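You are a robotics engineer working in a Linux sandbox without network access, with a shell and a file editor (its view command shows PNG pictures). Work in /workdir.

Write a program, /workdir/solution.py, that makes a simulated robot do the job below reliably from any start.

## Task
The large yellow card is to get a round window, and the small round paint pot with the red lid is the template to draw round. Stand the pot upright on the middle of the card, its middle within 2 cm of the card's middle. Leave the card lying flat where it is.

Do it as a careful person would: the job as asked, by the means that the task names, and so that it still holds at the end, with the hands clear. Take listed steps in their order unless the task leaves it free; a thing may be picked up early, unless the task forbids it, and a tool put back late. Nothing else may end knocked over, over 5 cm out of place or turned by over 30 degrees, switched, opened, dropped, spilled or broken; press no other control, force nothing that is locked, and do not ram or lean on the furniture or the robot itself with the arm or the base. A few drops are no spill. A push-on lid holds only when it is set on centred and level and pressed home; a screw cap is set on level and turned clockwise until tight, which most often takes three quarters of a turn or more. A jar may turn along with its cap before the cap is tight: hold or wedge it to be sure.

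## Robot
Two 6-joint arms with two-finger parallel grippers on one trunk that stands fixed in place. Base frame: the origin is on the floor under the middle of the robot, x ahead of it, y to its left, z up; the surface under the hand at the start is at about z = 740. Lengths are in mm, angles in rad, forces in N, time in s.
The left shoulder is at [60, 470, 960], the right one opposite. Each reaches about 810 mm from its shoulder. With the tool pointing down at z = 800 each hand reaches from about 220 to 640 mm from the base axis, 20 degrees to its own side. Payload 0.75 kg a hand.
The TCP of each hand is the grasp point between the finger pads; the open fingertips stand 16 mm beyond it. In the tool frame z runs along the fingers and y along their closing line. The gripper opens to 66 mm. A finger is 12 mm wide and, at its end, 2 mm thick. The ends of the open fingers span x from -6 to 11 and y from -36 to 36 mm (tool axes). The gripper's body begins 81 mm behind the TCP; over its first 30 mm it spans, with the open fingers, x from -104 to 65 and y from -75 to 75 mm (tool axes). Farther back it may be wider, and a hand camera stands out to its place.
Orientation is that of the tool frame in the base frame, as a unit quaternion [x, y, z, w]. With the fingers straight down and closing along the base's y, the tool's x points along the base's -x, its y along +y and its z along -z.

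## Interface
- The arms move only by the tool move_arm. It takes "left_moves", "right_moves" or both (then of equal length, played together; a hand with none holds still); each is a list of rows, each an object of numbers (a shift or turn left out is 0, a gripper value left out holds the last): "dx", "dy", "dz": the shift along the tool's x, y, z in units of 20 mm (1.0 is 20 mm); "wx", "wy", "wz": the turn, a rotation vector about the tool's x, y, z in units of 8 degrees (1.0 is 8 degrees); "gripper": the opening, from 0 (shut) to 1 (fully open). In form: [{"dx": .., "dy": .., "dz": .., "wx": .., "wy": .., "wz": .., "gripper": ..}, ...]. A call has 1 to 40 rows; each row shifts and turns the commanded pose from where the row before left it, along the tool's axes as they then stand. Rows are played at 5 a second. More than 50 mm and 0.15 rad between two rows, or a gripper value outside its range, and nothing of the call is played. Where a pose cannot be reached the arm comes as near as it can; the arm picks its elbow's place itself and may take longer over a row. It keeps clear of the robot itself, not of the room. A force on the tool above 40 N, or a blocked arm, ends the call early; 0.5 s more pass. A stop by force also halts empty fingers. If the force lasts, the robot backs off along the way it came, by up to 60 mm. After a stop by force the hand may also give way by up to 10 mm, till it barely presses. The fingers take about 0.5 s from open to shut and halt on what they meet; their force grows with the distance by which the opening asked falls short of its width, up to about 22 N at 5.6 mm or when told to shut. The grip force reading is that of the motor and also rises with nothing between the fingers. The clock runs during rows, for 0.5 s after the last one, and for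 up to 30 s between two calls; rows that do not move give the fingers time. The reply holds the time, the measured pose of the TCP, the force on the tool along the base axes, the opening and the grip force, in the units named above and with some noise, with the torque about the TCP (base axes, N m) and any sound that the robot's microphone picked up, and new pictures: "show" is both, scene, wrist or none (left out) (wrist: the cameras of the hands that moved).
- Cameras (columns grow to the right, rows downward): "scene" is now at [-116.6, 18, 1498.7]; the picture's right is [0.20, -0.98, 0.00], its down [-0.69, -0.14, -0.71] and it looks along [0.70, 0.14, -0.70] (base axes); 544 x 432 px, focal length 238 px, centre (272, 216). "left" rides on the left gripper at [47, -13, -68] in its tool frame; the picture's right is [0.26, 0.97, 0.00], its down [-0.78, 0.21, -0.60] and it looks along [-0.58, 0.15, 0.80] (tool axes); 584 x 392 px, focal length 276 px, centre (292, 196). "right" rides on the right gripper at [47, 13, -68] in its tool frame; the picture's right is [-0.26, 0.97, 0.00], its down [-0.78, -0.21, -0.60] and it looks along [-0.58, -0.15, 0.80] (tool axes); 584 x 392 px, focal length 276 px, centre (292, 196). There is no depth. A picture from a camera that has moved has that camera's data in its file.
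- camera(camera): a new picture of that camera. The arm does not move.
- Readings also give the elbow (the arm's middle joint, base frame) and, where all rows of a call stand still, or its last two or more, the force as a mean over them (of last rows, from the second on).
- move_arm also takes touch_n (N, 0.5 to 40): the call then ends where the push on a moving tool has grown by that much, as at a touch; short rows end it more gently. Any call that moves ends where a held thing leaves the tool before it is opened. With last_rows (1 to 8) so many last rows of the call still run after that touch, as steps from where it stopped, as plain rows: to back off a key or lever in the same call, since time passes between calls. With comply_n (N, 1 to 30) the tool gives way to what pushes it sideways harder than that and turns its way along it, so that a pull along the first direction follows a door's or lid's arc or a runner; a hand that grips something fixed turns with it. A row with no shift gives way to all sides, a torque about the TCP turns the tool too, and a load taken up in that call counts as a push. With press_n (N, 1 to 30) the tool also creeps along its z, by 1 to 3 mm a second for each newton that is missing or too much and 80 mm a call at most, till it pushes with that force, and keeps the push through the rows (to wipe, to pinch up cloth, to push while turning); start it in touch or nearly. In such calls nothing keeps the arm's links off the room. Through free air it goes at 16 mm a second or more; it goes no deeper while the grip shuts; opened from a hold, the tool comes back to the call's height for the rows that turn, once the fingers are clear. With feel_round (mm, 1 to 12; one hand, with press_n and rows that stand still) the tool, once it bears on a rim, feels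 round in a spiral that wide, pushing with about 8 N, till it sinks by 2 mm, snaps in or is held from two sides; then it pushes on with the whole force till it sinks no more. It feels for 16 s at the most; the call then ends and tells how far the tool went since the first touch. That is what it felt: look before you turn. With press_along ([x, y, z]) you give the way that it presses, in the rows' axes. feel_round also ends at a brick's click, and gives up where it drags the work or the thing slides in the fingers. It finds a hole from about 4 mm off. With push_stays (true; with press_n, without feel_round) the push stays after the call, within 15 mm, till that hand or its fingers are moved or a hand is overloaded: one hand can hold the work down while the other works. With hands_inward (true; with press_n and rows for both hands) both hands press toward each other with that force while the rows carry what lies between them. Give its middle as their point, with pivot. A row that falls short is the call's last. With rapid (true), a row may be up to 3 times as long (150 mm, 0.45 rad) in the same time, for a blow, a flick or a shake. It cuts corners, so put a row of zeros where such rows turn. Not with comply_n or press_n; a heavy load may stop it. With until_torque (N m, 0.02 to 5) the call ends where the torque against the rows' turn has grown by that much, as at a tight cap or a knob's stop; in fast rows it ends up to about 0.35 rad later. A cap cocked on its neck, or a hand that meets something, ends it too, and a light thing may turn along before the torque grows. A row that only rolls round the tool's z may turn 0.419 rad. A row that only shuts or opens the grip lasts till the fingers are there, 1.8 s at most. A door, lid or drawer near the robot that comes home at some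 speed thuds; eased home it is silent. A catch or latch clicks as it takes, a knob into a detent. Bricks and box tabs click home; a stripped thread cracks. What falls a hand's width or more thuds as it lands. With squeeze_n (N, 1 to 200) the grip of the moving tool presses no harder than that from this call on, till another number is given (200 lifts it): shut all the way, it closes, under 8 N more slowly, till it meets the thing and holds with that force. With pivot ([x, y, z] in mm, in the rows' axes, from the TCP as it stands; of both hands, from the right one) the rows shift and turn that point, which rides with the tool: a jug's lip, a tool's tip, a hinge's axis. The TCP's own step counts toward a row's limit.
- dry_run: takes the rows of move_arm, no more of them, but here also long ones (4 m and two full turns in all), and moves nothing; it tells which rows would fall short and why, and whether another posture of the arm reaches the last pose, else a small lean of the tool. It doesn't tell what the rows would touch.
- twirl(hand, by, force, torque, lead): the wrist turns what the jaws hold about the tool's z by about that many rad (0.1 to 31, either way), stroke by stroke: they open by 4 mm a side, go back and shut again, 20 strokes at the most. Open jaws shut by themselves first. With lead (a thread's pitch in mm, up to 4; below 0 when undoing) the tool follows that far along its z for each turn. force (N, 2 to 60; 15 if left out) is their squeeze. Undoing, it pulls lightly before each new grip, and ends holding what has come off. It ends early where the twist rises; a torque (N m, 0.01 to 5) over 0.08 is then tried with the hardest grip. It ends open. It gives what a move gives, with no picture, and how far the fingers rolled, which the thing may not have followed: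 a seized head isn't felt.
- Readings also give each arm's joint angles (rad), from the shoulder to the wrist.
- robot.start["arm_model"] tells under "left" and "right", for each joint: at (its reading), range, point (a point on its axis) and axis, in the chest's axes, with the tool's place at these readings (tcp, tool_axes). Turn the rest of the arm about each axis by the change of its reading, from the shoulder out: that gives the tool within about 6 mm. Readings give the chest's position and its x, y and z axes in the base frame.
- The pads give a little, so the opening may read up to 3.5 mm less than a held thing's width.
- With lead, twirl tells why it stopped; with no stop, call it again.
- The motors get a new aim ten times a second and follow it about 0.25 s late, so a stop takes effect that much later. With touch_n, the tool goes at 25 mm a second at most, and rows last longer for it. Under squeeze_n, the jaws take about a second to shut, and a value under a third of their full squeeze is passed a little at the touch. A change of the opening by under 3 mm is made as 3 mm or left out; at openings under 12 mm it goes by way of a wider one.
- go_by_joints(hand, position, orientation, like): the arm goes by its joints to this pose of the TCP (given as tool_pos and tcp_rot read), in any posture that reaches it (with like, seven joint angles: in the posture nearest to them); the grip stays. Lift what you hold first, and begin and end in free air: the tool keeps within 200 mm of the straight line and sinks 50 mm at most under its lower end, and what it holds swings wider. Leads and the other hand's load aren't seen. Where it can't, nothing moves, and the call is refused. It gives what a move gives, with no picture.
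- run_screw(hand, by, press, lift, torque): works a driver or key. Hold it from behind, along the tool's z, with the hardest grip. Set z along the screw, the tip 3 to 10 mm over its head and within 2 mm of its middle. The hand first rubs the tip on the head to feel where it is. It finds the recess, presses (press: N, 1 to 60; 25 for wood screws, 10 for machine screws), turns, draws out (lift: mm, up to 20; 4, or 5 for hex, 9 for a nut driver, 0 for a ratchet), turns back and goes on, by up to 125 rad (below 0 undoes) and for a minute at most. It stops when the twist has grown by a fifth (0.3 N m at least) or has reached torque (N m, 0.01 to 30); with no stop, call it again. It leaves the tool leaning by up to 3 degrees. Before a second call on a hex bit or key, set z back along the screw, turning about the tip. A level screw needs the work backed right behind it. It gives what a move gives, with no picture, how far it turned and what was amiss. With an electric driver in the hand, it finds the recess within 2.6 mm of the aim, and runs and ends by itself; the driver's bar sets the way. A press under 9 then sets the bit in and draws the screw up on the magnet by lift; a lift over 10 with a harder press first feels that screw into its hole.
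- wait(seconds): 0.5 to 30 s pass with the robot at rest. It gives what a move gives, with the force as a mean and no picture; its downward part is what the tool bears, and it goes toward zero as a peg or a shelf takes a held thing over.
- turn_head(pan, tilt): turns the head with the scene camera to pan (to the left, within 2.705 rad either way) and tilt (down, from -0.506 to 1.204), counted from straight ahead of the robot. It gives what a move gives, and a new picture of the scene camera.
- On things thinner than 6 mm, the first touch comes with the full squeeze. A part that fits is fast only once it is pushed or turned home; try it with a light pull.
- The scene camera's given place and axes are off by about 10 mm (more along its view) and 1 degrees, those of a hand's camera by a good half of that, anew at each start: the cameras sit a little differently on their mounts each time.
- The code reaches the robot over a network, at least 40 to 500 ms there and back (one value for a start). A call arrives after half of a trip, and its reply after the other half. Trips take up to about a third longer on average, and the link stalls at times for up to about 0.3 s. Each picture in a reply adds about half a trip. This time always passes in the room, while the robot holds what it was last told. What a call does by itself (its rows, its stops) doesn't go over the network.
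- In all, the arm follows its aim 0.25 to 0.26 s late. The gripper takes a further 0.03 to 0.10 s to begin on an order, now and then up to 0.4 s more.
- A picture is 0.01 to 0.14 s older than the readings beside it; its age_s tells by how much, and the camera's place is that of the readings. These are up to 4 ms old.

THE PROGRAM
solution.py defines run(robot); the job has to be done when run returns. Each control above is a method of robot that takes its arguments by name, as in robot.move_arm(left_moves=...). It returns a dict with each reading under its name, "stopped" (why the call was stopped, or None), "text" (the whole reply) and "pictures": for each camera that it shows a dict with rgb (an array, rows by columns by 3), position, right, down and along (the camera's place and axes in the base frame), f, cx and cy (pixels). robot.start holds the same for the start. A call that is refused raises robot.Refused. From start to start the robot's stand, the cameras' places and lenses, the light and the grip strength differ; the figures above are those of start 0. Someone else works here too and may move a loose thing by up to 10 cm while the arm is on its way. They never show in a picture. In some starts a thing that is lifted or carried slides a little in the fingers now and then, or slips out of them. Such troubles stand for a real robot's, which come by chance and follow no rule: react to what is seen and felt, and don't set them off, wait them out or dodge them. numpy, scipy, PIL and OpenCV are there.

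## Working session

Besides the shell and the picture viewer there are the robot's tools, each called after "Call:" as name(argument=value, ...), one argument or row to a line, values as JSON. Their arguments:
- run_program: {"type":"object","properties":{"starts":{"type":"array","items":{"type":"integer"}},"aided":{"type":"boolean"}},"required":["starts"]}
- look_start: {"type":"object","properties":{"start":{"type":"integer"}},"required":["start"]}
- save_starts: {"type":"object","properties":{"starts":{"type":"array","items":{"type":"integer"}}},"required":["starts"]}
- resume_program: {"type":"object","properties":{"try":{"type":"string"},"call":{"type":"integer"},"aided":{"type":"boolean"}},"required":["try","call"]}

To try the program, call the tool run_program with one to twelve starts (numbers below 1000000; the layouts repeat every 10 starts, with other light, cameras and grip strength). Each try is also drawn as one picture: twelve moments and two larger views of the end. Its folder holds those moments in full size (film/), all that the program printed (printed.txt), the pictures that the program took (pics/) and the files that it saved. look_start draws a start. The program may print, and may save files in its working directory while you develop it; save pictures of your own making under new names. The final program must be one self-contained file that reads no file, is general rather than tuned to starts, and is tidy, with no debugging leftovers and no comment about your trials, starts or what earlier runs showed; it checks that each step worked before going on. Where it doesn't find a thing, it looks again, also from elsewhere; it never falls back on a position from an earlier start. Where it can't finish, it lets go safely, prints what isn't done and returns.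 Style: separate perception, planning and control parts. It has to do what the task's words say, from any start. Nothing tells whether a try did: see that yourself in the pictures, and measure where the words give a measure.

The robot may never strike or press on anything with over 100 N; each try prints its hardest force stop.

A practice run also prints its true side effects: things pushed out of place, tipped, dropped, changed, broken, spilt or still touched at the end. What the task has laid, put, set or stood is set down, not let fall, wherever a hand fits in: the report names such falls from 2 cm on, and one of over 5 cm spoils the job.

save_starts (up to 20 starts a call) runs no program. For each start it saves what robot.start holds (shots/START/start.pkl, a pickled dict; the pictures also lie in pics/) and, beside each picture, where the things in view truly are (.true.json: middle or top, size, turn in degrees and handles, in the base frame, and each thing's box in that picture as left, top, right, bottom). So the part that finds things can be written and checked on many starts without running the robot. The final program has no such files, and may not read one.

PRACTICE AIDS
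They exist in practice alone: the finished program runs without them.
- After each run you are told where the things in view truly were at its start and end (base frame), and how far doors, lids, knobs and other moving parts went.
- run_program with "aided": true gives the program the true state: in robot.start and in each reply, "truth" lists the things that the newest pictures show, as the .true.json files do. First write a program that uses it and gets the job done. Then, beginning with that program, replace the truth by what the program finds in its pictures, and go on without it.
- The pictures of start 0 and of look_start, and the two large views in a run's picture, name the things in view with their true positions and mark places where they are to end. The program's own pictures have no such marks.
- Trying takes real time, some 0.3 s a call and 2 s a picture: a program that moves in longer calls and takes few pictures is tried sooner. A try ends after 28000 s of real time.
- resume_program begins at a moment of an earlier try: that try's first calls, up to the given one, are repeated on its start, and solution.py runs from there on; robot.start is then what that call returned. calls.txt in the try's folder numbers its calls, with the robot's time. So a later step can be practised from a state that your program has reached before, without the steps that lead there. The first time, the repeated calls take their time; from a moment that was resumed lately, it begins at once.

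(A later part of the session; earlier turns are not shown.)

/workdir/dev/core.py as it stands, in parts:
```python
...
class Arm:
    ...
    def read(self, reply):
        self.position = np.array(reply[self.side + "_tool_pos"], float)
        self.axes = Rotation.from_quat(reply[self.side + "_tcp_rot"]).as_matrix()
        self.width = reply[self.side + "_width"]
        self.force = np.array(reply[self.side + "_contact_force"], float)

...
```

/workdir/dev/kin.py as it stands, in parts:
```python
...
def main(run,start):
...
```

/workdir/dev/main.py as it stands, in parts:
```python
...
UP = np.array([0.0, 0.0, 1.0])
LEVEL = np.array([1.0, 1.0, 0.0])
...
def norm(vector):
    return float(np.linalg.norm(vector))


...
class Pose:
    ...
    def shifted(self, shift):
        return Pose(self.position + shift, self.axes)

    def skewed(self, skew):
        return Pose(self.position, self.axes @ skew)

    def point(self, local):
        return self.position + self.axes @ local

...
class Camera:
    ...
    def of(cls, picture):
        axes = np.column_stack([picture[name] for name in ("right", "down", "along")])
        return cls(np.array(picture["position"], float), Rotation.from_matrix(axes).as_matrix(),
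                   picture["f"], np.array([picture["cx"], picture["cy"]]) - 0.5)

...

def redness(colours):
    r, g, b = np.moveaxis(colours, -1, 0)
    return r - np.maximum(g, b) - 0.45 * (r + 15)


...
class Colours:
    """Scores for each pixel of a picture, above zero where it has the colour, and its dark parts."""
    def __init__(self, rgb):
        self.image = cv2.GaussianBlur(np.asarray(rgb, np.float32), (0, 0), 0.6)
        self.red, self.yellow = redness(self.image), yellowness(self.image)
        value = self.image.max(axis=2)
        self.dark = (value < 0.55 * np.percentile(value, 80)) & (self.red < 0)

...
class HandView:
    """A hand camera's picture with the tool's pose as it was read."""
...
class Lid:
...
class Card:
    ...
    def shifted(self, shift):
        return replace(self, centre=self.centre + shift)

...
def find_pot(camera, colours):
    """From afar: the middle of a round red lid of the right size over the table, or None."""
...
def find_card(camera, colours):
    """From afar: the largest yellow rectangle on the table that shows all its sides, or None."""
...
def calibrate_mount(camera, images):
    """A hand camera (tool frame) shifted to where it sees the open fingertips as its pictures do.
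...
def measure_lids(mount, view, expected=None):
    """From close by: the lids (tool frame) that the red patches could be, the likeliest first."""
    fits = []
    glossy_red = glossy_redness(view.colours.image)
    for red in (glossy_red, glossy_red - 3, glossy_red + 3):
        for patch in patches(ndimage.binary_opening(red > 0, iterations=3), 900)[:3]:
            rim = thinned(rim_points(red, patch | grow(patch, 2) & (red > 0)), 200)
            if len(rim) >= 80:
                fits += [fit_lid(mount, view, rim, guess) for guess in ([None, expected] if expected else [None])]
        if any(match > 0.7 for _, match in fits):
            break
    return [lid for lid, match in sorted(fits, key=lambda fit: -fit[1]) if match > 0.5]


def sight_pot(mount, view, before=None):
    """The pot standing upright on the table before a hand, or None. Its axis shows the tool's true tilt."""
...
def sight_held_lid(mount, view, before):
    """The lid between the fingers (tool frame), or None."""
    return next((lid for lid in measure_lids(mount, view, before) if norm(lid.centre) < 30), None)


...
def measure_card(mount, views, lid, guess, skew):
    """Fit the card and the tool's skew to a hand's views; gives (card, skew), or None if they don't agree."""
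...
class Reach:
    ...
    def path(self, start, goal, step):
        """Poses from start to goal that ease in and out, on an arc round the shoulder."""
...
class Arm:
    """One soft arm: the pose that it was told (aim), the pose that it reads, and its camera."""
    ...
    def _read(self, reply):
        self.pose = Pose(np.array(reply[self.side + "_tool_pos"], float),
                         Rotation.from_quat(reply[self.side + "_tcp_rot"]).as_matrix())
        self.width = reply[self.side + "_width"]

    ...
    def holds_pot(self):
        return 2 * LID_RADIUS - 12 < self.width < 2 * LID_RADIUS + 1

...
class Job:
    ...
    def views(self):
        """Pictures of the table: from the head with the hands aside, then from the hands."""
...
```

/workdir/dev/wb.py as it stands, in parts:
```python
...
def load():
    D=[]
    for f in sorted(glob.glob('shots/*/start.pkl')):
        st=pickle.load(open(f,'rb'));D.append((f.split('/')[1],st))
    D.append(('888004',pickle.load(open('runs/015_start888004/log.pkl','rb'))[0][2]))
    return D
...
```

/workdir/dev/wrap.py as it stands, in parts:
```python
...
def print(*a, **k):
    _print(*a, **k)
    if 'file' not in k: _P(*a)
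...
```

```bash
cd /workdir && cp dev/main.py dev/main_v6.py && python3 - <<'E'
s=open('dev/main.py').read()
def rep(a,b):
    global s
    assert s.count(a)==1,a
    s=s.replace(a,b)
rep('''def redness(colours):''','''def white_balanced(image):
    """The picture without its colour cast, taking the common tint that is nearest to grey as grey."""
    colours = cv2.resize(image, None, fx=0.25, fy=0.25, interpolation=cv2.INTER_AREA).reshape(-1, 3) + 1.0
    tints, value = np.log(colours / colours[:, 1:2]), colours.max(axis=1)
    cast = np.zeros(3)
    for _ in range(30):
        nearness = np.exp(-np.sum((tints - cast) ** 2, axis=1, dtype=float) / (2 * 0.08 ** 2))
        cast = np.average(tints, axis=0, weights=nearness * value ** 2 * (value < 250) + 1e-12)
    return (image / np.exp(cast)).astype(np.float32)


def redness(colours):''')
rep("self.image = cv2.GaussianBlur(np.asarray(rgb, np.float32), (0, 0), 0.6)","self.image = white_balanced(cv2.GaussianBlur(np.asarray(rgb, np.float32), (0, 0), 0.6))")
rep("for red in (glossy_red, glossy_red - 3, glossy_red + 3):","for red in (glossy_red, glossy_red - 3, glossy_red + 3, view.colours.red):")
open('dev/main.py','w').write(s)
E
cat > dev/reg3.py <<'E'
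# stress regression: python3 dev/reg3.py MODULE "r,b,gain" runs...
import sys,pickle,glob,os,importlib
os.environ['OMP_NUM_THREADS']='1';os.environ['OPENBLAS_NUM_THREADS']='1'
sys.path.insert(0,'dev')
M=importlib.import_module(sys.argv[1]);globals().update(vars(M));__name__='__main__'
from multiprocessing import Pool
np.set_printoptions(precision=1,suppress=True,linewidth=200)
r_,b_,g_=map(float,sys.argv[2].split(','));G=np.exp([r_,0,b_])*g_
def cast(rgb): return np.clip(rgb*G,0,255).astype(np.uint8)
def one(f):
    log=pickle.load(open(f,'rb'));name=f[5:-8]
    class Rb: start=log[0][2]
    L=Arm(Rb,'left');out={}
    L.mount=calibrate_mount(L.given_mount,[cast(r['pictures']['left']['rgb']) for n,k,r in log if 'left' in (r.get('pictures') or {}) and r.get('left_width',0)>65][:2])
    out[name,0,'mount']=L.mount and L.mount.position
    if L.mount is None: return out
    s=None;lid=None;views=[];way=None;card=None
    for i,(n,kw,r) in enumerate(log[:50]):
        P=r.get('pictures') or {}
        if n=='turn_head':
            c,col=Camera.of(P['scene']),Colours(cast(P['scene']['rgb']));p,k=find_pot(c,col),find_card(c,col)
            out[name,i,'scene']=None if p is None or k is None else k.centre-p
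            if way is None and p is not None and k is not None: way=k.shifted(-p)
        if i and 'left' in P:
            L._read(r)
            if L.pose.position[2]>1000: continue
            v=HandView(Colours(cast(P['left']['rgb'])),L.pose)
            if L.width>60:
                if L.pose.position[2]>870: s=None
                s=sight_pot(L.mount,v,s);out[name,i,'open']=s and s.in_tool
                if s: lid=Lid(s.in_tool*[1,0,1],(L.pose.axes@s.skew).T@UP);last=s
            elif L.holds_pot() and lid:
                l=sight_held_lid(L.mount,v,lid);out[name,i,'held']=l and l.centre;lid=l or lid
                if way and card is None and norm(L.pose.position-last.centre)>80:
                    views.append(v)
                    if len(views)==2:
                        card=way.shifted(last.centre);m=measure_card(L.mount,views,lid,card,last.skew)
                        out[name,i,'card']=m and (m[0].centre-v.pose.skewed(m[1]).point(lid.centre))*LEVEL
    return out
res={}
for o in Pool(os.cpu_count()).map(one,sorted(sum([glob.glob(f'runs/{a}*/log.pkl') for a in sys.argv[3:]],[]))): res.update(o)
B='dev/reg3_base.pkl'
if not os.path.exists(B): pickle.dump(res,open(B,'wb'))
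base=pickle.load(open(B,'rb'))
print(sys.argv[1:3])
for kind in('mount','scene','open','held','card'):
    K=[k for k in res if k[2]==kind];d=sorted([(round(norm(res[k]-base[k]),1),k[0][4:],k[1]) for k in K if res[k] is not None and base.get(k) is not None])[::-1]
    none=[(k[0][4:],k[1]) for k in K if res[k] is None]
    print('  ',kind,len(K),'None',len(none),none[:4],'diff',d[:3])
E
python3 dev/reg3.py main_v6 0,0,1 007 008 009; python3 dev/reg3.py main 0,0,1 007 008 009 015; for c in 0.3,-0.2,1 -0.2,0.2,1 0,0,1.35 0,0,0.7; do python3 dev/reg3.py main $c 007 008 009; done
```

```text
['main_v6', '0,0,1']
   mount 25 None 0 [] diff [(0.0, 'start909', 0), (0.0, 'start9', 0), (0.0, 'start898', 0)]
   scene 53 None 0 [] diff [(0.0, 'start909', 49), (0.0, 'start909', 3), (0.0, 'start9', 40)]
   open 159 None 0 [] diff [(0.0, 'start909', 47), (0.0, 'start909', 17), (0.0, 'start909', 14)]
   held 125 None 0 [] diff [(0.0, 'start909', 28), (0.0, 'start909', 26), (0.0, 'start909', 24)]
   card 25 None 0 [] diff [(0.0, 'start909', 26), (0.0, 'start9', 25), (0.0, 'start898', 26)]
['main', '0,0,1']
   mount 26 None 0 [] diff [(0.0, 'start909', 0), (0.0, 'start9', 0), (0.0, 'start898', 0)]
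   scene 58 None 0 [] diff [(0.5, 'start343', 44), (0.5, 'start2021', 43), (0.5, 'start2021', 3)]
   open 169 None 0 [] diff [(1.7, 'start1010', 19), (1.5, 'start9', 38), (1.4, 'start343', 42)]
   held 125 None 0 [] diff [(2.2, 'start0', 29), (1.6, 'start1010', 21), (0.9, 'start343', 31)]
   card 25 None 0 [] diff [(2.0, 'start898', 26), (1.4, 'start7', 24), (1.4, 'start11', 25)]
['main', '0.3,-0.2,1']
   mount 25 None 0 [] diff [(0.9, 'start787', 0), (0.4, 'start10', 0), (0.3, 'start343', 0)]
   scene 53 None 0 [] diff [(1.3, 'start454', 3), (1.2, 'start454', 40), (1.1, 'start343', 44)]
   open 159 None 10 [('start1', 11), ('start1', 13), ('start1', 16), ('start6', 5)] diff [(216.0, 'start5', 15), (1.9, 'start121', 42), (1.8, 'start676', 5)]
   held 125 None 7 [('start0', 22), ('start1', 18), ('start5', 20), ('start454', 18)] diff [(3.5, 'start0', 29), (1.5, 'start10', 30), (1.5, 'start0', 31)]
   card 25 None 2 [('start2', 25), ('start121', 29)] diff [(2.8, 'start0', 29), (2.6, 'start676', 27), (2.5, 'start1', 25)]
['main', '-0.2,0.2,1']
   mount 25 None 0 [] diff [(49.3, 'start565', 0), (40.7, 'start3', 0), (0.2, 'start9', 0)]
   scene 53 None 12 [('start2', 3), ('start2', 41), ('start2', 44), ('start2', 46)] diff [(0.5, 'start343', 44), (0.5, 'start2021', 43), (0.5, 'start2021', 3)]
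   open 159 None 94 [('start0', 5), ('start0', 8), ('start0', 11), ('start0', 15)] diff [(40.7, 'start3', 43), (1.5, 'start9', 38), (1.3, 'start1010', 41)]
   held 45 None 0 [] diff [(0.7, 'start898', 26), (0.7, 'start676', 27), (0.6, 'start7', 22)]
   card 9 None 0 [] diff [(1.4, 'start454', 25), (1.2, 'start7', 24), (0.9, 'start898', 26)]
['main', '0,0,1.35']
   mount 25 None 0 [] diff [(1.1, 'start121', 0), (1.0, 'start787', 0), (0.7, 'start454', 0)]
   scene 53 None 1 [('start676', 42)] diff [(297.2, 'start454', 3), (296.7, 'start454', 40), (32.0, 'start676', 3)]
   open 159 None 0 [] diff [(2.3, 'start343', 5), (2.0, 'start232', 5), (1.8, 'start676', 40)]
   held 125 None 0 [] diff [(3.9, 'start1010', 28), (1.8, 'start11', 27), (1.7, 'start1010', 21)]
   card 25 None 5 [('start2', 25), ('start121', 29), ('start343', 28), ('start454', 25)] diff [(7.3, 'start3032', 25), (4.8, 'start1010', 28), (3.8, 'start909', 26)]
['main', '0,0,0.7']
   mount 25 None 0 [] diff [(0.1, 'start787', 0), (0.1, 'start343', 0), (0.1, 'start10', 0)]
   scene 53 None 0 [] diff [(0.5, 'start454', 40), (0.5, 'start343', 44), (0.5, 'start2021', 43)]
   open 159 None 0 [] diff [(1.4, 'start676', 18), (1.3, 'start343', 42), (1.2, 'start9', 38)]
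   held 125 None 0 [] diff [(2.2, 'start1010', 21), (1.6, 'start9', 23), (1.5, 'start3', 31)]
   card 25 None 0 [] diff [(4.7, 'start3032', 25), (2.3, 'start898', 26), (1.8, 'start121', 29)]
```

```bash
cd /workdir; ls; ls dev; wc -l dev/main.py; cat dev/main.py | head -520
```

```text
dev
pics
runs
shots
solution.py
start0
a.py
b.py
c.py
cardmove.py
core.py
dump.py
e1.py
e2.py
explib.py
fing.py
inject.py
kin.py
lag.py
m_left.png
m_right.png
m_scene.png
main.py
main_v5.py
main_v6.py
mont.py
reg.py
reg2.py
reg3.py
reg3_base.pkl
reg_base.pkl
reg_m3.pkl
reg_m5.pkl
reg_new.pkl
reg_plain.pkl
sc.py
sheet_left.png
sheet_scene.png
sum.py
t1.py
t2.py
t3.py
t4.py
t5.py
t6.py
t7.py
t8.py
trk.py
vis.py
wb.py
wb2.py
wrap.py
z.png
864 dev/main.py
"""Stand the paint pot with the red lid on the middle of the large yellow card.

The head camera finds both things and judges the result. The hand's own camera guides the
grasp and the placing, since the arm's readings are off by more than the jaws have to spare.
Lengths are in mm and angles in rad, in the base frame unless the tool frame is named.
"""
from dataclasses import dataclass, replace

import cv2
import numpy as np
from scipy import ndimage
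from scipy.optimize import least_squares
from scipy.spatial.transform import Rotation

UP = np.array([0.0, 0.0, 1.0])
LEVEL = np.array([1.0, 1.0, 0.0])
TABLE_Z = 740.0
LID_RADIUS = 26.5
LID_HEIGHT = 12.0
LID_ABOVE_FOOT = 36.0


def norm(vector):
    return float(np.linalg.norm(vector))


def unit(vector):
    return vector / max(norm(vector), 1e-9)


def angle_between(a, b):
    return float(np.arccos(np.clip(a @ b, -1, 1)))


def turn(rotation_vector):
    return Rotation.from_rotvec(rotation_vector).as_matrix()


def turn_between(a, b):
    """The smallest rotation that takes the unit vector a to b."""
    return turn(unit(np.cross(a, b)) * angle_between(a, b))


@dataclass
class Pose:
    position: np.ndarray
    axes: np.ndarray

    def shifted(self, shift):
        return Pose(self.position + shift, self.axes)

    def skewed(self, skew):
        return Pose(self.position, self.axes @ skew)

    def point(self, local):
        return self.position + self.axes @ local

    def inverse(self):
        return Pose(-self.axes.T @ self.position, self.axes.T)


# ------------------------------------------------------------------------------ perception

RING = np.array([[np.cos(a), np.sin(a)] for a in np.linspace(0, 2 * np.pi, 120, endpoint=False)])


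@dataclass
class Camera:
    position: np.ndarray
    axes: np.ndarray  # columns: right, down, along
    f: float
    centre: np.ndarray

    @classmethod
    def of(cls, picture):
        axes = np.column_stack([picture[name] for name in ("right", "down", "along")])
        return cls(np.array(picture["position"], float), Rotation.from_matrix(axes).as_matrix(),
                   picture["f"], np.array([picture["cx"], picture["cy"]]) - 0.5)

    def carried_by(self, pose):
        return replace(self, position=pose.point(self.position), axes=pose.axes @ self.axes)

    def project(self, points):
        local = (points - self.position) @ self.axes
        return self.f * local[..., :2] / np.maximum(local[..., 2:], 1.0) + self.centre

    def rays(self, pixels):
        pixels = np.atleast_2d(pixels)
        return np.column_stack([(pixels - self.centre) / self.f, np.ones(len(pixels))]) @ self.axes.T

    def on_level(self, pixels, z):
        rays = self.rays(pixels)
        return self.position + rays * (z - self.position[2]) / np.minimum(rays[:, 2:], -0.02)


def white_balanced(image):
    """The picture without its colour cast, taking the common tint that is nearest to grey as grey."""
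    colours = cv2.resize(image, None, fx=0.25, fy=0.25, interpolation=cv2.INTER_AREA).reshape(-1, 3) + 1.0
    tints, value = np.log(colours / colours[:, 1:2]), colours.max(axis=1)
    cast = np.zeros(3)
    for _ in range(30):
        nearness = np.exp(-np.sum((tints - cast) ** 2, axis=1, dtype=float) / (2 * 0.08 ** 2))
        cast = np.average(tints, axis=0, weights=nearness * value ** 2 * (value < 250) + 1e-12)
    return (image / np.exp(cast)).astype(np.float32)


def redness(colours):
    r, g, b = np.moveaxis(colours, -1, 0)
    return r - np.maximum(g, b) - 0.45 * (r + 15)


def glossy_redness(colours):
    """Also takes in the paler red of the lid where it mirrors the room."""
    r, g, b = np.moveaxis(colours, -1, 0)
    chroma = r - np.minimum(g, b)
    red_hue = np.minimum(0.24 * chroma - (g - b), 0.27 * chroma + (g - b))
    return np.maximum(redness(colours), np.minimum(red_hue, 0.5 * (chroma - 0.22 * r - 14)))


def yellowness(colours):
    r, g, b = np.moveaxis(colours, -1, 0)
    washed_out = np.clip((g - 238) / 14, 0, 1)
    return np.minimum(g / (r + 5) - 0.87, (g - b) / (g + 20) - 0.17 + 0.1 * washed_out)


class Colours:
    """Scores for each pixel of a picture, above zero where it has the colour, and its dark parts."""

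    def __init__(self, rgb):
        self.image = white_balanced(cv2.GaussianBlur(np.asarray(rgb, np.float32), (0, 0), 0.6))
        self.red, self.yellow = redness(self.image), yellowness(self.image)
        value = self.image.max(axis=2)
        self.dark = (value < 0.55 * np.percentile(value, 80)) & (self.red < 0)

    def rim(self, patch, score_of):
        """Where a patch's colour is halfway to that around it; blur doesn't shift that line."""
        around = grow(patch, 5) & ~grow(patch, 3)
        if not around.any():
            return np.empty((0, 2))
        halfway = (np.median(self.image[patch], axis=0) + np.median(self.image[around], axis=0)) / 2
        score = score_of(self.image) - min(score_of(halfway), 0)
        return rim_points(score, ndimage.binary_fill_holes(grow(patch, 3) & (score > 0)))


@dataclass
class HandView:
    """A hand camera's picture with the tool's pose as it was read."""
    colours: Colours
    pose: Pose


@dataclass
class Lid:
    centre: np.ndarray
    axis: np.ndarray

    def outline(self, camera, radius=LID_RADIUS, below=LID_HEIGHT / 2):
        """Its two rims in a picture; their convex hull is its silhouette."""
        rims = np.vstack([np.column_stack([radius * RING, np.full(len(RING), z)])
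                          for z in (-below, LID_HEIGHT / 2)])
        return camera.project(self.centre + rims @ turn_between(UP, self.axis).T)


@dataclass
class Card:
    centre: np.ndarray
    yaw: float
    size: np.ndarray

    def shifted(self, shift):
        return replace(self, centre=self.centre + shift)

    def beyond_sides(self, points):
        """Signed distance of each point from each of the four sides."""
        local = ((points - self.centre) @ turn(self.yaw * UP))[:, :2]
        return np.hstack([local - self.size / 2, -local - self.size / 2])


@dataclass
class Sighting:
    """The standing pot as a hand camera sees it."""
    centre: np.ndarray  # of the lid, in terms of the arm's readings
    in_tool: np.ndarray
    skew: np.ndarray  # from the tool's axes as read to its true ones

    def lid_seen_from(self, pose):
        """The lid in the frame of the tool, once that reads this pose."""
        to_tool = pose.skewed(self.skew).inverse()
        return Lid(to_tool.point(self.centre), to_tool.axes @ UP)


def grow(mask, pixels):
    return ndimage.binary_dilation(mask, iterations=pixels)


def mask_at(mask, pixels):
    return mask[np.rint(pixels[:, 1]).astype(int), np.rint(pixels[:, 0]).astype(int)]


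def thinned(points, count):
    return points[::len(points) // count + 1]


def patches(mask, least_area):
    """The largest connected patches of a mask, with their holes filled."""
    _, labels, stats, _ = cv2.connectedComponentsWithStats(mask.astype(np.uint8), connectivity=4)
    areas = stats[1:, cv2.CC_STAT_AREA]
    return [ndimage.binary_fill_holes(labels == i + 1) for i in np.argsort(-areas)[:12] if areas[i] >= least_area]


def rim_points(score, patch):
    """Sub-pixel points (column, row) where the score falls through zero at a patch's rim."""
    found = []
    for step in ((0, 1), (0, -1), (1, 0), (-1, 0)):
        rim = patch & ~np.roll(patch, np.negative(step), axis=(0, 1))
        rim[[0, -1]] = rim[:, [0, -1]] = False
        rows, cols = np.nonzero(rim)
        inner, outer = score[rows, cols], score[rows + step[0], cols + step[1]]
        keep = (inner > 0) & (outer <= 0)
        share = inner[keep] / (inner[keep] - outer[keep])
        found.append(np.column_stack([cols[keep] + step[1] * share, rows[keep] + step[0] * share]))
    return np.vstack(found)


def beyond_hull(pixels, outline):
    """Signed distance of pixels from the convex hull of an outline."""
    return (pixels @ RING.T - (outline @ RING.T).max(axis=0)).max(axis=1)


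def robust_fit(misses, start, scale, spread, prior=0.0):
    """Least squares that first pulls in from afar and then lets go of outliers.

    With a prior, each unknown is also drawn to its start, by that weight per unit of its scale.
    """
    def residuals(x, width):
        miss = misses(x)
        return np.append(np.sign(miss) * np.sqrt(np.log1p((miss / width) ** 2)) * width / spread,
                         prior * (x - start) / scale)

    x = start = np.array(start, float)
    for width in (12 * spread, 3 * spread, spread):
        x = least_squares(residuals, x, x_scale=scale, args=(width,), max_nfev=25).x
    return x


def on_work_area(point):
    return 150 < point[0] < 950 and abs(point[1]) < 750


def find_pot(camera, colours):
    """From afar: the middle of a round red lid of the right size over the table, or None."""
    level = TABLE_Z + LID_ABOVE_FOOT
    best, least_misfit = None, 1.0
    for patch in patches(colours.red > 0, 20):
        rim = thinned(colours.rim(patch, redness), 150)
        guess = camera.on_level(np.argwhere(patch).mean(axis=0)[::-1], level)[0]
        if len(rim) < 12 or not on_work_area(guess):
            continue
        pixel_size = norm(guess - camera.position) / camera.f

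        def misses(x):
            return pixel_size * beyond_hull(rim, Lid(np.append(x[:2], level), UP).outline(camera, x[2]))

        x = robust_fit(misses, [*guess[:2], LID_RADIUS], 1.0, 2.5)
        misfit = max(abs(x[2] / LID_RADIUS - 1) / 0.25, np.mean(np.abs(misses(x))) / 2.0)
        if misfit < least_misfit:
            best, least_misfit = np.append(x[:2], level), misfit
    return best


def find_card(camera, colours):
    """From afar: the largest yellow rectangle on the table that shows all its sides, or None."""
    hidden = grow(colours.dark | (colours.red > 0), 2)
    for patch in patches((colours.yellow > 0) & ~colours.dark, 200):
        rim = colours.rim(patch, yellowness)
        rim = camera.on_level(rim[~mask_at(hidden, rim)], TABLE_Z)
        if len(rim) < 40:
            continue
        centre, size, degrees = cv2.minAreaRect(rim[:, :2].astype(np.float32))
        if not on_work_area(centre) or min(size) < 100 or max(size) > 400:
            continue

        def card_of(x):
            return Card(np.append(x[:2], TABLE_Z), x[2], x[3:])

        card = card_of(robust_fit(lambda x: card_of(x).beyond_sides(rim).max(axis=1),
                                  [*centre, np.radians(degrees), *size], [1, 1, 0.01, 1, 1], 3.0))
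        on_side = np.abs(card.beyond_sides(rim)) < 7
        if on_side.any(axis=1).mean() > 0.75 and on_side.mean(axis=0).min() > 0.06:
            return card
    return None


def fingertip_edges():
    """Points (tool frame) on the edges that outline the open fingertips for a hand camera."""
    one = np.vstack([np.linspace([10.7, 41.0, 0], [7.5, 33.7, 16], 10, endpoint=False),
                     np.linspace([7.5, 33.0, 16], [-2.7, 33.0, 16], 12)[1:-1],
                     np.linspace([-5.6, 33.0, 0], [-2.7, 33.0, 16], 10, endpoint=False)])
    return np.vstack([one, one * [1, -1, 1]])


def calibrate_mount(camera, images):
    """A hand camera (tool frame) shifted to where it sees the open fingertips as its pictures do.

    Only the fingers stay dark in all the pictures. Gives None if they aren't made out.
    """
    dark = Colours(np.max(images, axis=0)).dark
    distance = ndimage.distance_transform_edt(~dark) - ndimage.distance_transform_edt(dark)
    distance = ndimage.gaussian_filter(distance - 0.5 * np.sign(distance), 0.8)
    edges = fingertip_edges()

    def misses(shift):
        pixels = camera.project(edges - shift)
        return ndimage.map_coordinates(distance, [pixels[..., 1], pixels[..., 0]], order=1, mode="nearest")

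    shifts = np.stack(np.meshgrid(*[np.arange(-30.0, 31.0, 2.0)] * 3), axis=-1).reshape(-1, 1, 3)
    rough = shifts[np.minimum(np.abs(misses(shifts)), 8).mean(axis=1).argmin(), 0]
    shift = robust_fit(misses, rough, 1.0, 0.7)
    return replace(camera, position=camera.position + shift) if np.median(np.abs(misses(shift))) < 1.5 else None


def fit_lid(mount, view, rim, expected):
    """The lid (tool frame) whose silhouette suits rim pixels best, and how well it does, from 0 to 1.

    The fit keeps near the expected lid, if one is given.
    """
    if expected is None:
        middle, radius = cv2.minEnclosingCircle(rim.astype(np.float32))
        guess = Lid(mount.position + mount.rays(middle)[0] * LID_RADIUS * mount.f / radius, view.pose.axes.T @ UP)
        doubt = np.repeat([200, 0.1], 3)
    else:
        guess, doubt = expected, np.repeat([0.3, 0.003], 3)
    maybe_hidden = mask_at(grow(view.colours.dark, 3), rim)

    def lid_of(x):
        return Lid(x[:3], turn(x[3:]) @ guess.axis)

    def misses(x):
        beyond = beyond_hull(rim, lid_of(x).outline(mount))
        return np.where(maybe_hidden, np.maximum(beyond, 0), beyond)

    lid = lid_of(robust_fit(misses, [*guess.centre, 0, 0, 0], doubt, 0.7, prior=1.0))
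    outline = lid.outline(mount)
    beyond = beyond_hull(rim, outline)
    around = rim[np.abs(beyond) < 1.5] - outline.mean(axis=0)
    sectors, _ = np.histogram(np.arctan2(around[:, 1], around[:, 0]), 32, (-np.pi, np.pi))
    return lid, np.mean(sectors > 1) - np.mean(beyond > 3)


def measure_lids(mount, view, expected=None):
    """From close by: the lids (tool frame) that the red patches could be, the likeliest first."""
    fits = []
    glossy_red = glossy_redness(view.colours.image)
    for red in (glossy_red, glossy_red - 3, glossy_red + 3, view.colours.red):
        for patch in patches(ndimage.binary_opening(red > 0, iterations=3), 900)[:3]:
            rim = thinned(rim_points(red, patch | grow(patch, 2) & (red > 0)), 200)
            if len(rim) >= 80:
                fits += [fit_lid(mount, view, rim, guess) for guess in ([None, expected] if expected else [None])]
        if any(match > 0.7 for _, match in fits):
            break
    return [lid for lid, match in sorted(fits, key=lambda fit: -fit[1]) if match > 0.5]


def sight_pot(mount, view, before=None):
    """The pot standing upright on the table before a hand, or None. Its axis shows the tool's true tilt."""
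    axes = view.pose.axes
    for lid in measure_lids(mount, view, before and before.lid_seen_from(view.pose)):
        skew = turn_between(lid.axis, axes.T @ UP)
        centre = view.pose.skewed(skew).point(lid.centre)
        if angle_between(axes @ lid.axis, UP) < 0.25 and abs(centre[2] - TABLE_Z - LID_ABOVE_FOOT) < 28:
            return Sighting(centre, lid.centre, skew)
    return None


def sight_held_lid(mount, view, before):
    """The lid between the fingers (tool frame), or None."""
    return next((lid for lid in measure_lids(mount, view, before) if norm(lid.centre) < 30), None)


def card_rim_past_pot(mount, view, lid):
    """Pixels on the card's rim in a hand's view, where neither fingers nor the held pot hide it."""
    colours = view.colours
    hidden = colours.dark.astype(np.uint8)
    cv2.fillConvexPoly(hidden, cv2.convexHull(lid.outline(mount, below=LID_ABOVE_FOOT).astype(np.int32)), 1)
    broad = ndimage.binary_opening((colours.yellow > 0) & (hidden == 0), iterations=8)
    rim = rim_points(colours.yellow, ndimage.binary_fill_holes(grow(broad, 5) & (colours.yellow > 0)))
    rim = rim[~mask_at(grow(hidden, 6), rim) & mask_at(grow(colours.yellow < -0.06, 5), rim)]
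    return thinned(rim[mount.carried_by(view.pose).rays(rim)[:, 2] < -0.2], 80)


def measure_card(mount, views, lid, guess, skew):
    """Fit the card and the tool's skew to a hand's views; gives (card, skew), or None if they don't agree."""
    rims = [card_rim_past_pot(mount, view, lid) for view in views]
    if len(rims[-1]) < 25:
        return None

    def unpack(x):
        return (Card(guess.centre + x[:3], guess.yaw + x[3], guess.size + x[4:6]),
                turn(views[-1].pose.axes.T @ x[6:]) @ skew)

    def distances(x):
        card, tool_skew = unpack(x)
        cameras = [mount.carried_by(view.pose.skewed(tool_skew)) for view in views]
        return card.beyond_sides(np.vstack([c.on_level(rim, card.centre[2]) for c, rim in zip(cameras, rims)]))

    doubt = np.array([40, 40, 4, 0.025, 5, 5, 0.025, 0.025, 0.07])
    x = robust_fit(lambda x: distances(x).max(axis=1), np.zeros(9), doubt, 2.5, prior=3.0)
    on_side = np.abs(distances(x)) < 5
    seen = on_side.sum(axis=0) >= 5
    plausible = np.all(np.abs(x) < 3.5 * doubt) and on_side.any(axis=1).mean() > 0.75
    return unpack(x) if plausible and seen[::2].any() and seen[1::2].any() else None


# -------------------------------------------------------------------------------- planning

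LID_IN_GRIP = np.array([1.5, 0.0, -4.0])  # tool frame
LID_WHEN_LOOKING = np.array([-25.0, 0.0, 150.0])  # tool frame
LOOKING_LEAN = np.radians(22)
LEANS = np.radians(np.arange(25, 47))
EASY_STRETCH = 0.925  # share of the arm's length; beyond it friction comes to read as a collision
FULL_STRETCH = 0.975
EASY_BEND = 0.45
MOST_SWING = 0.6
CARRY_HEIGHT = 28.0


@dataclass
class Stage:
    """A stop on the way in to the pot; the last three are in tool axes."""
    standoff: float
    slack: tuple  # errors in the readings that are left alone
    aligned: tuple  # errors seen that allow the next step
    safe: tuple  # errors seen that can be put right from here


APPROACH = (Stage(65, (12, 1.5, 12), (20, 4.0, 20), (35, 30, 35)),
            Stage(42, (8, 1.2, 8), (12, 2.5, 12), (20, 12, 20)),
            Stage(20, (6, 1.2, 6), (9, 3.0, 10), (14, 7, 16)),
            Stage(0, (2.5, 1.5, 2.5), (4.5, 4.0, 6), (10, 7, 14)))


class Reach:
    """How one arm holds its hand: fingers down, leaning away from the shoulder."""

    def __init__(self, start, side):
        model = start["arm_model"][side]
        shoulder, elbow, wrist = (np.array(model["point"][i]) for i in (1, 3, 5))
        self.shoulder = np.array(start["chest position"]) + shoulder
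        self.arm_length = norm(elbow - shoulder) + norm(wrist - elbow)
        self.hand_length = norm(np.array(model["tcp"]) - wrist)
        self.mirror = np.array([1.0, np.sign(self.shoulder[1]), 1.0])
        pitch = self._arm_pitches(self.shoulder + wrist - shoulder)[0]
        self.least_pitch = pitch + model["at"][1] - model["range"][1][1]

    def outward(self, point):
        return unit((point - self.shoulder) * LEVEL)

    def sideways(self, point):
        return np.cross(UP, self.outward(point))

    def _wrist(self, point, lean):
        return point - self.hand_length * (np.sin(lean) * self.outward(point) - np.cos(lean) * UP)

    def _arm_pitches(self, wrist):
        """How far the upper arm and the forearm point above the level."""
        offset = wrist - self.shoulder
        middle = np.arctan2(offset[2], norm(offset[:2]))
        fold = np.arccos(min(norm(offset) / self.arm_length, 1.0))
        return middle + fold, middle - fold

    def shoulder_pitch(self, pose):
        return self._arm_pitches(pose.point(-self.hand_length * UP))[0]

    def stretch(self, points, lean):
        return max(norm(self._wrist(point, lean) - self.shoulder) for point in points) / self.arm_length

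    def lean_for(self, points):
        """The least lean that reaches all the points with ease, else the greatest."""
        return next((lean for lean in LEANS if self.stretch(points, lean) <= EASY_STRETCH), LEANS[-1])

    def within_reach(self, pose, sink):
        """The pose, drawn toward the shoulder till the arm can also sink by that much from it."""
        for _ in range(250):
            wrist = pose.point(-self.hand_length * UP) - sink * UP
            if (norm(wrist - self.shoulder) <= FULL_STRETCH * self.arm_length
                    and self._arm_pitches(wrist)[0] >= self.least_pitch):
                break
            pose = pose.shifted(-2 * self.outward(pose.position))
        return pose

    def hand_axes(self, point, lean, roll=0.0):
        """Tool axes at a point, swung aside where the wrist would otherwise be straight and lock."""
        wrist_bend = np.pi / 2 - lean + self._arm_pitches(self._wrist(point, lean))[1]
        swing = self.mirror[1] * MOST_SWING * np.clip(1 - wrist_bend / EASY_BEND, 0, 1)
        heading = turn(swing * UP) @ self.outward(point)
        z = np.sin(lean) * heading - np.cos(lean) * UP
        y = np.cross(UP, heading)
        return np.column_stack([np.cross(y, z), y, z]) @ turn(roll * UP)

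    def levelling_roll(self, point, lean, skew):
        """The roll about the fingers that brings the jaws' true closing line level."""
        axes, closing = self.hand_axes(point, lean), skew[:, 1]
        up = axes.T @ UP
        return float(np.clip(np.arcsin(np.clip(-(up @ closing) / np.sin(lean), -1, 1)), -0.3, 0.3))

    def looking_pose(self, lid_centre):
        axes = self.hand_axes(lid_centre + 100 * UP, LOOKING_LEAN)
        return self.within_reach(Pose(lid_centre - axes @ LID_WHEN_LOOKING, axes), sink=0)

    def raised(self, pose, angle):
        """The pose with the whole arm turned upward about the shoulder."""
        rotation = turn(-angle * self.sideways(pose.position))
        return Pose(self.shoulder + rotation @ (pose.position - self.shoulder), rotation @ pose.axes)

    def path(self, start, goal, step):
        """Poses from start to goal that ease in and out, on an arc round the shoulder."""
        def cylindrical(point):
            x, y, z = point - self.shoulder
            return np.array([np.hypot(x, y), np.arctan2(y, x), z])
```

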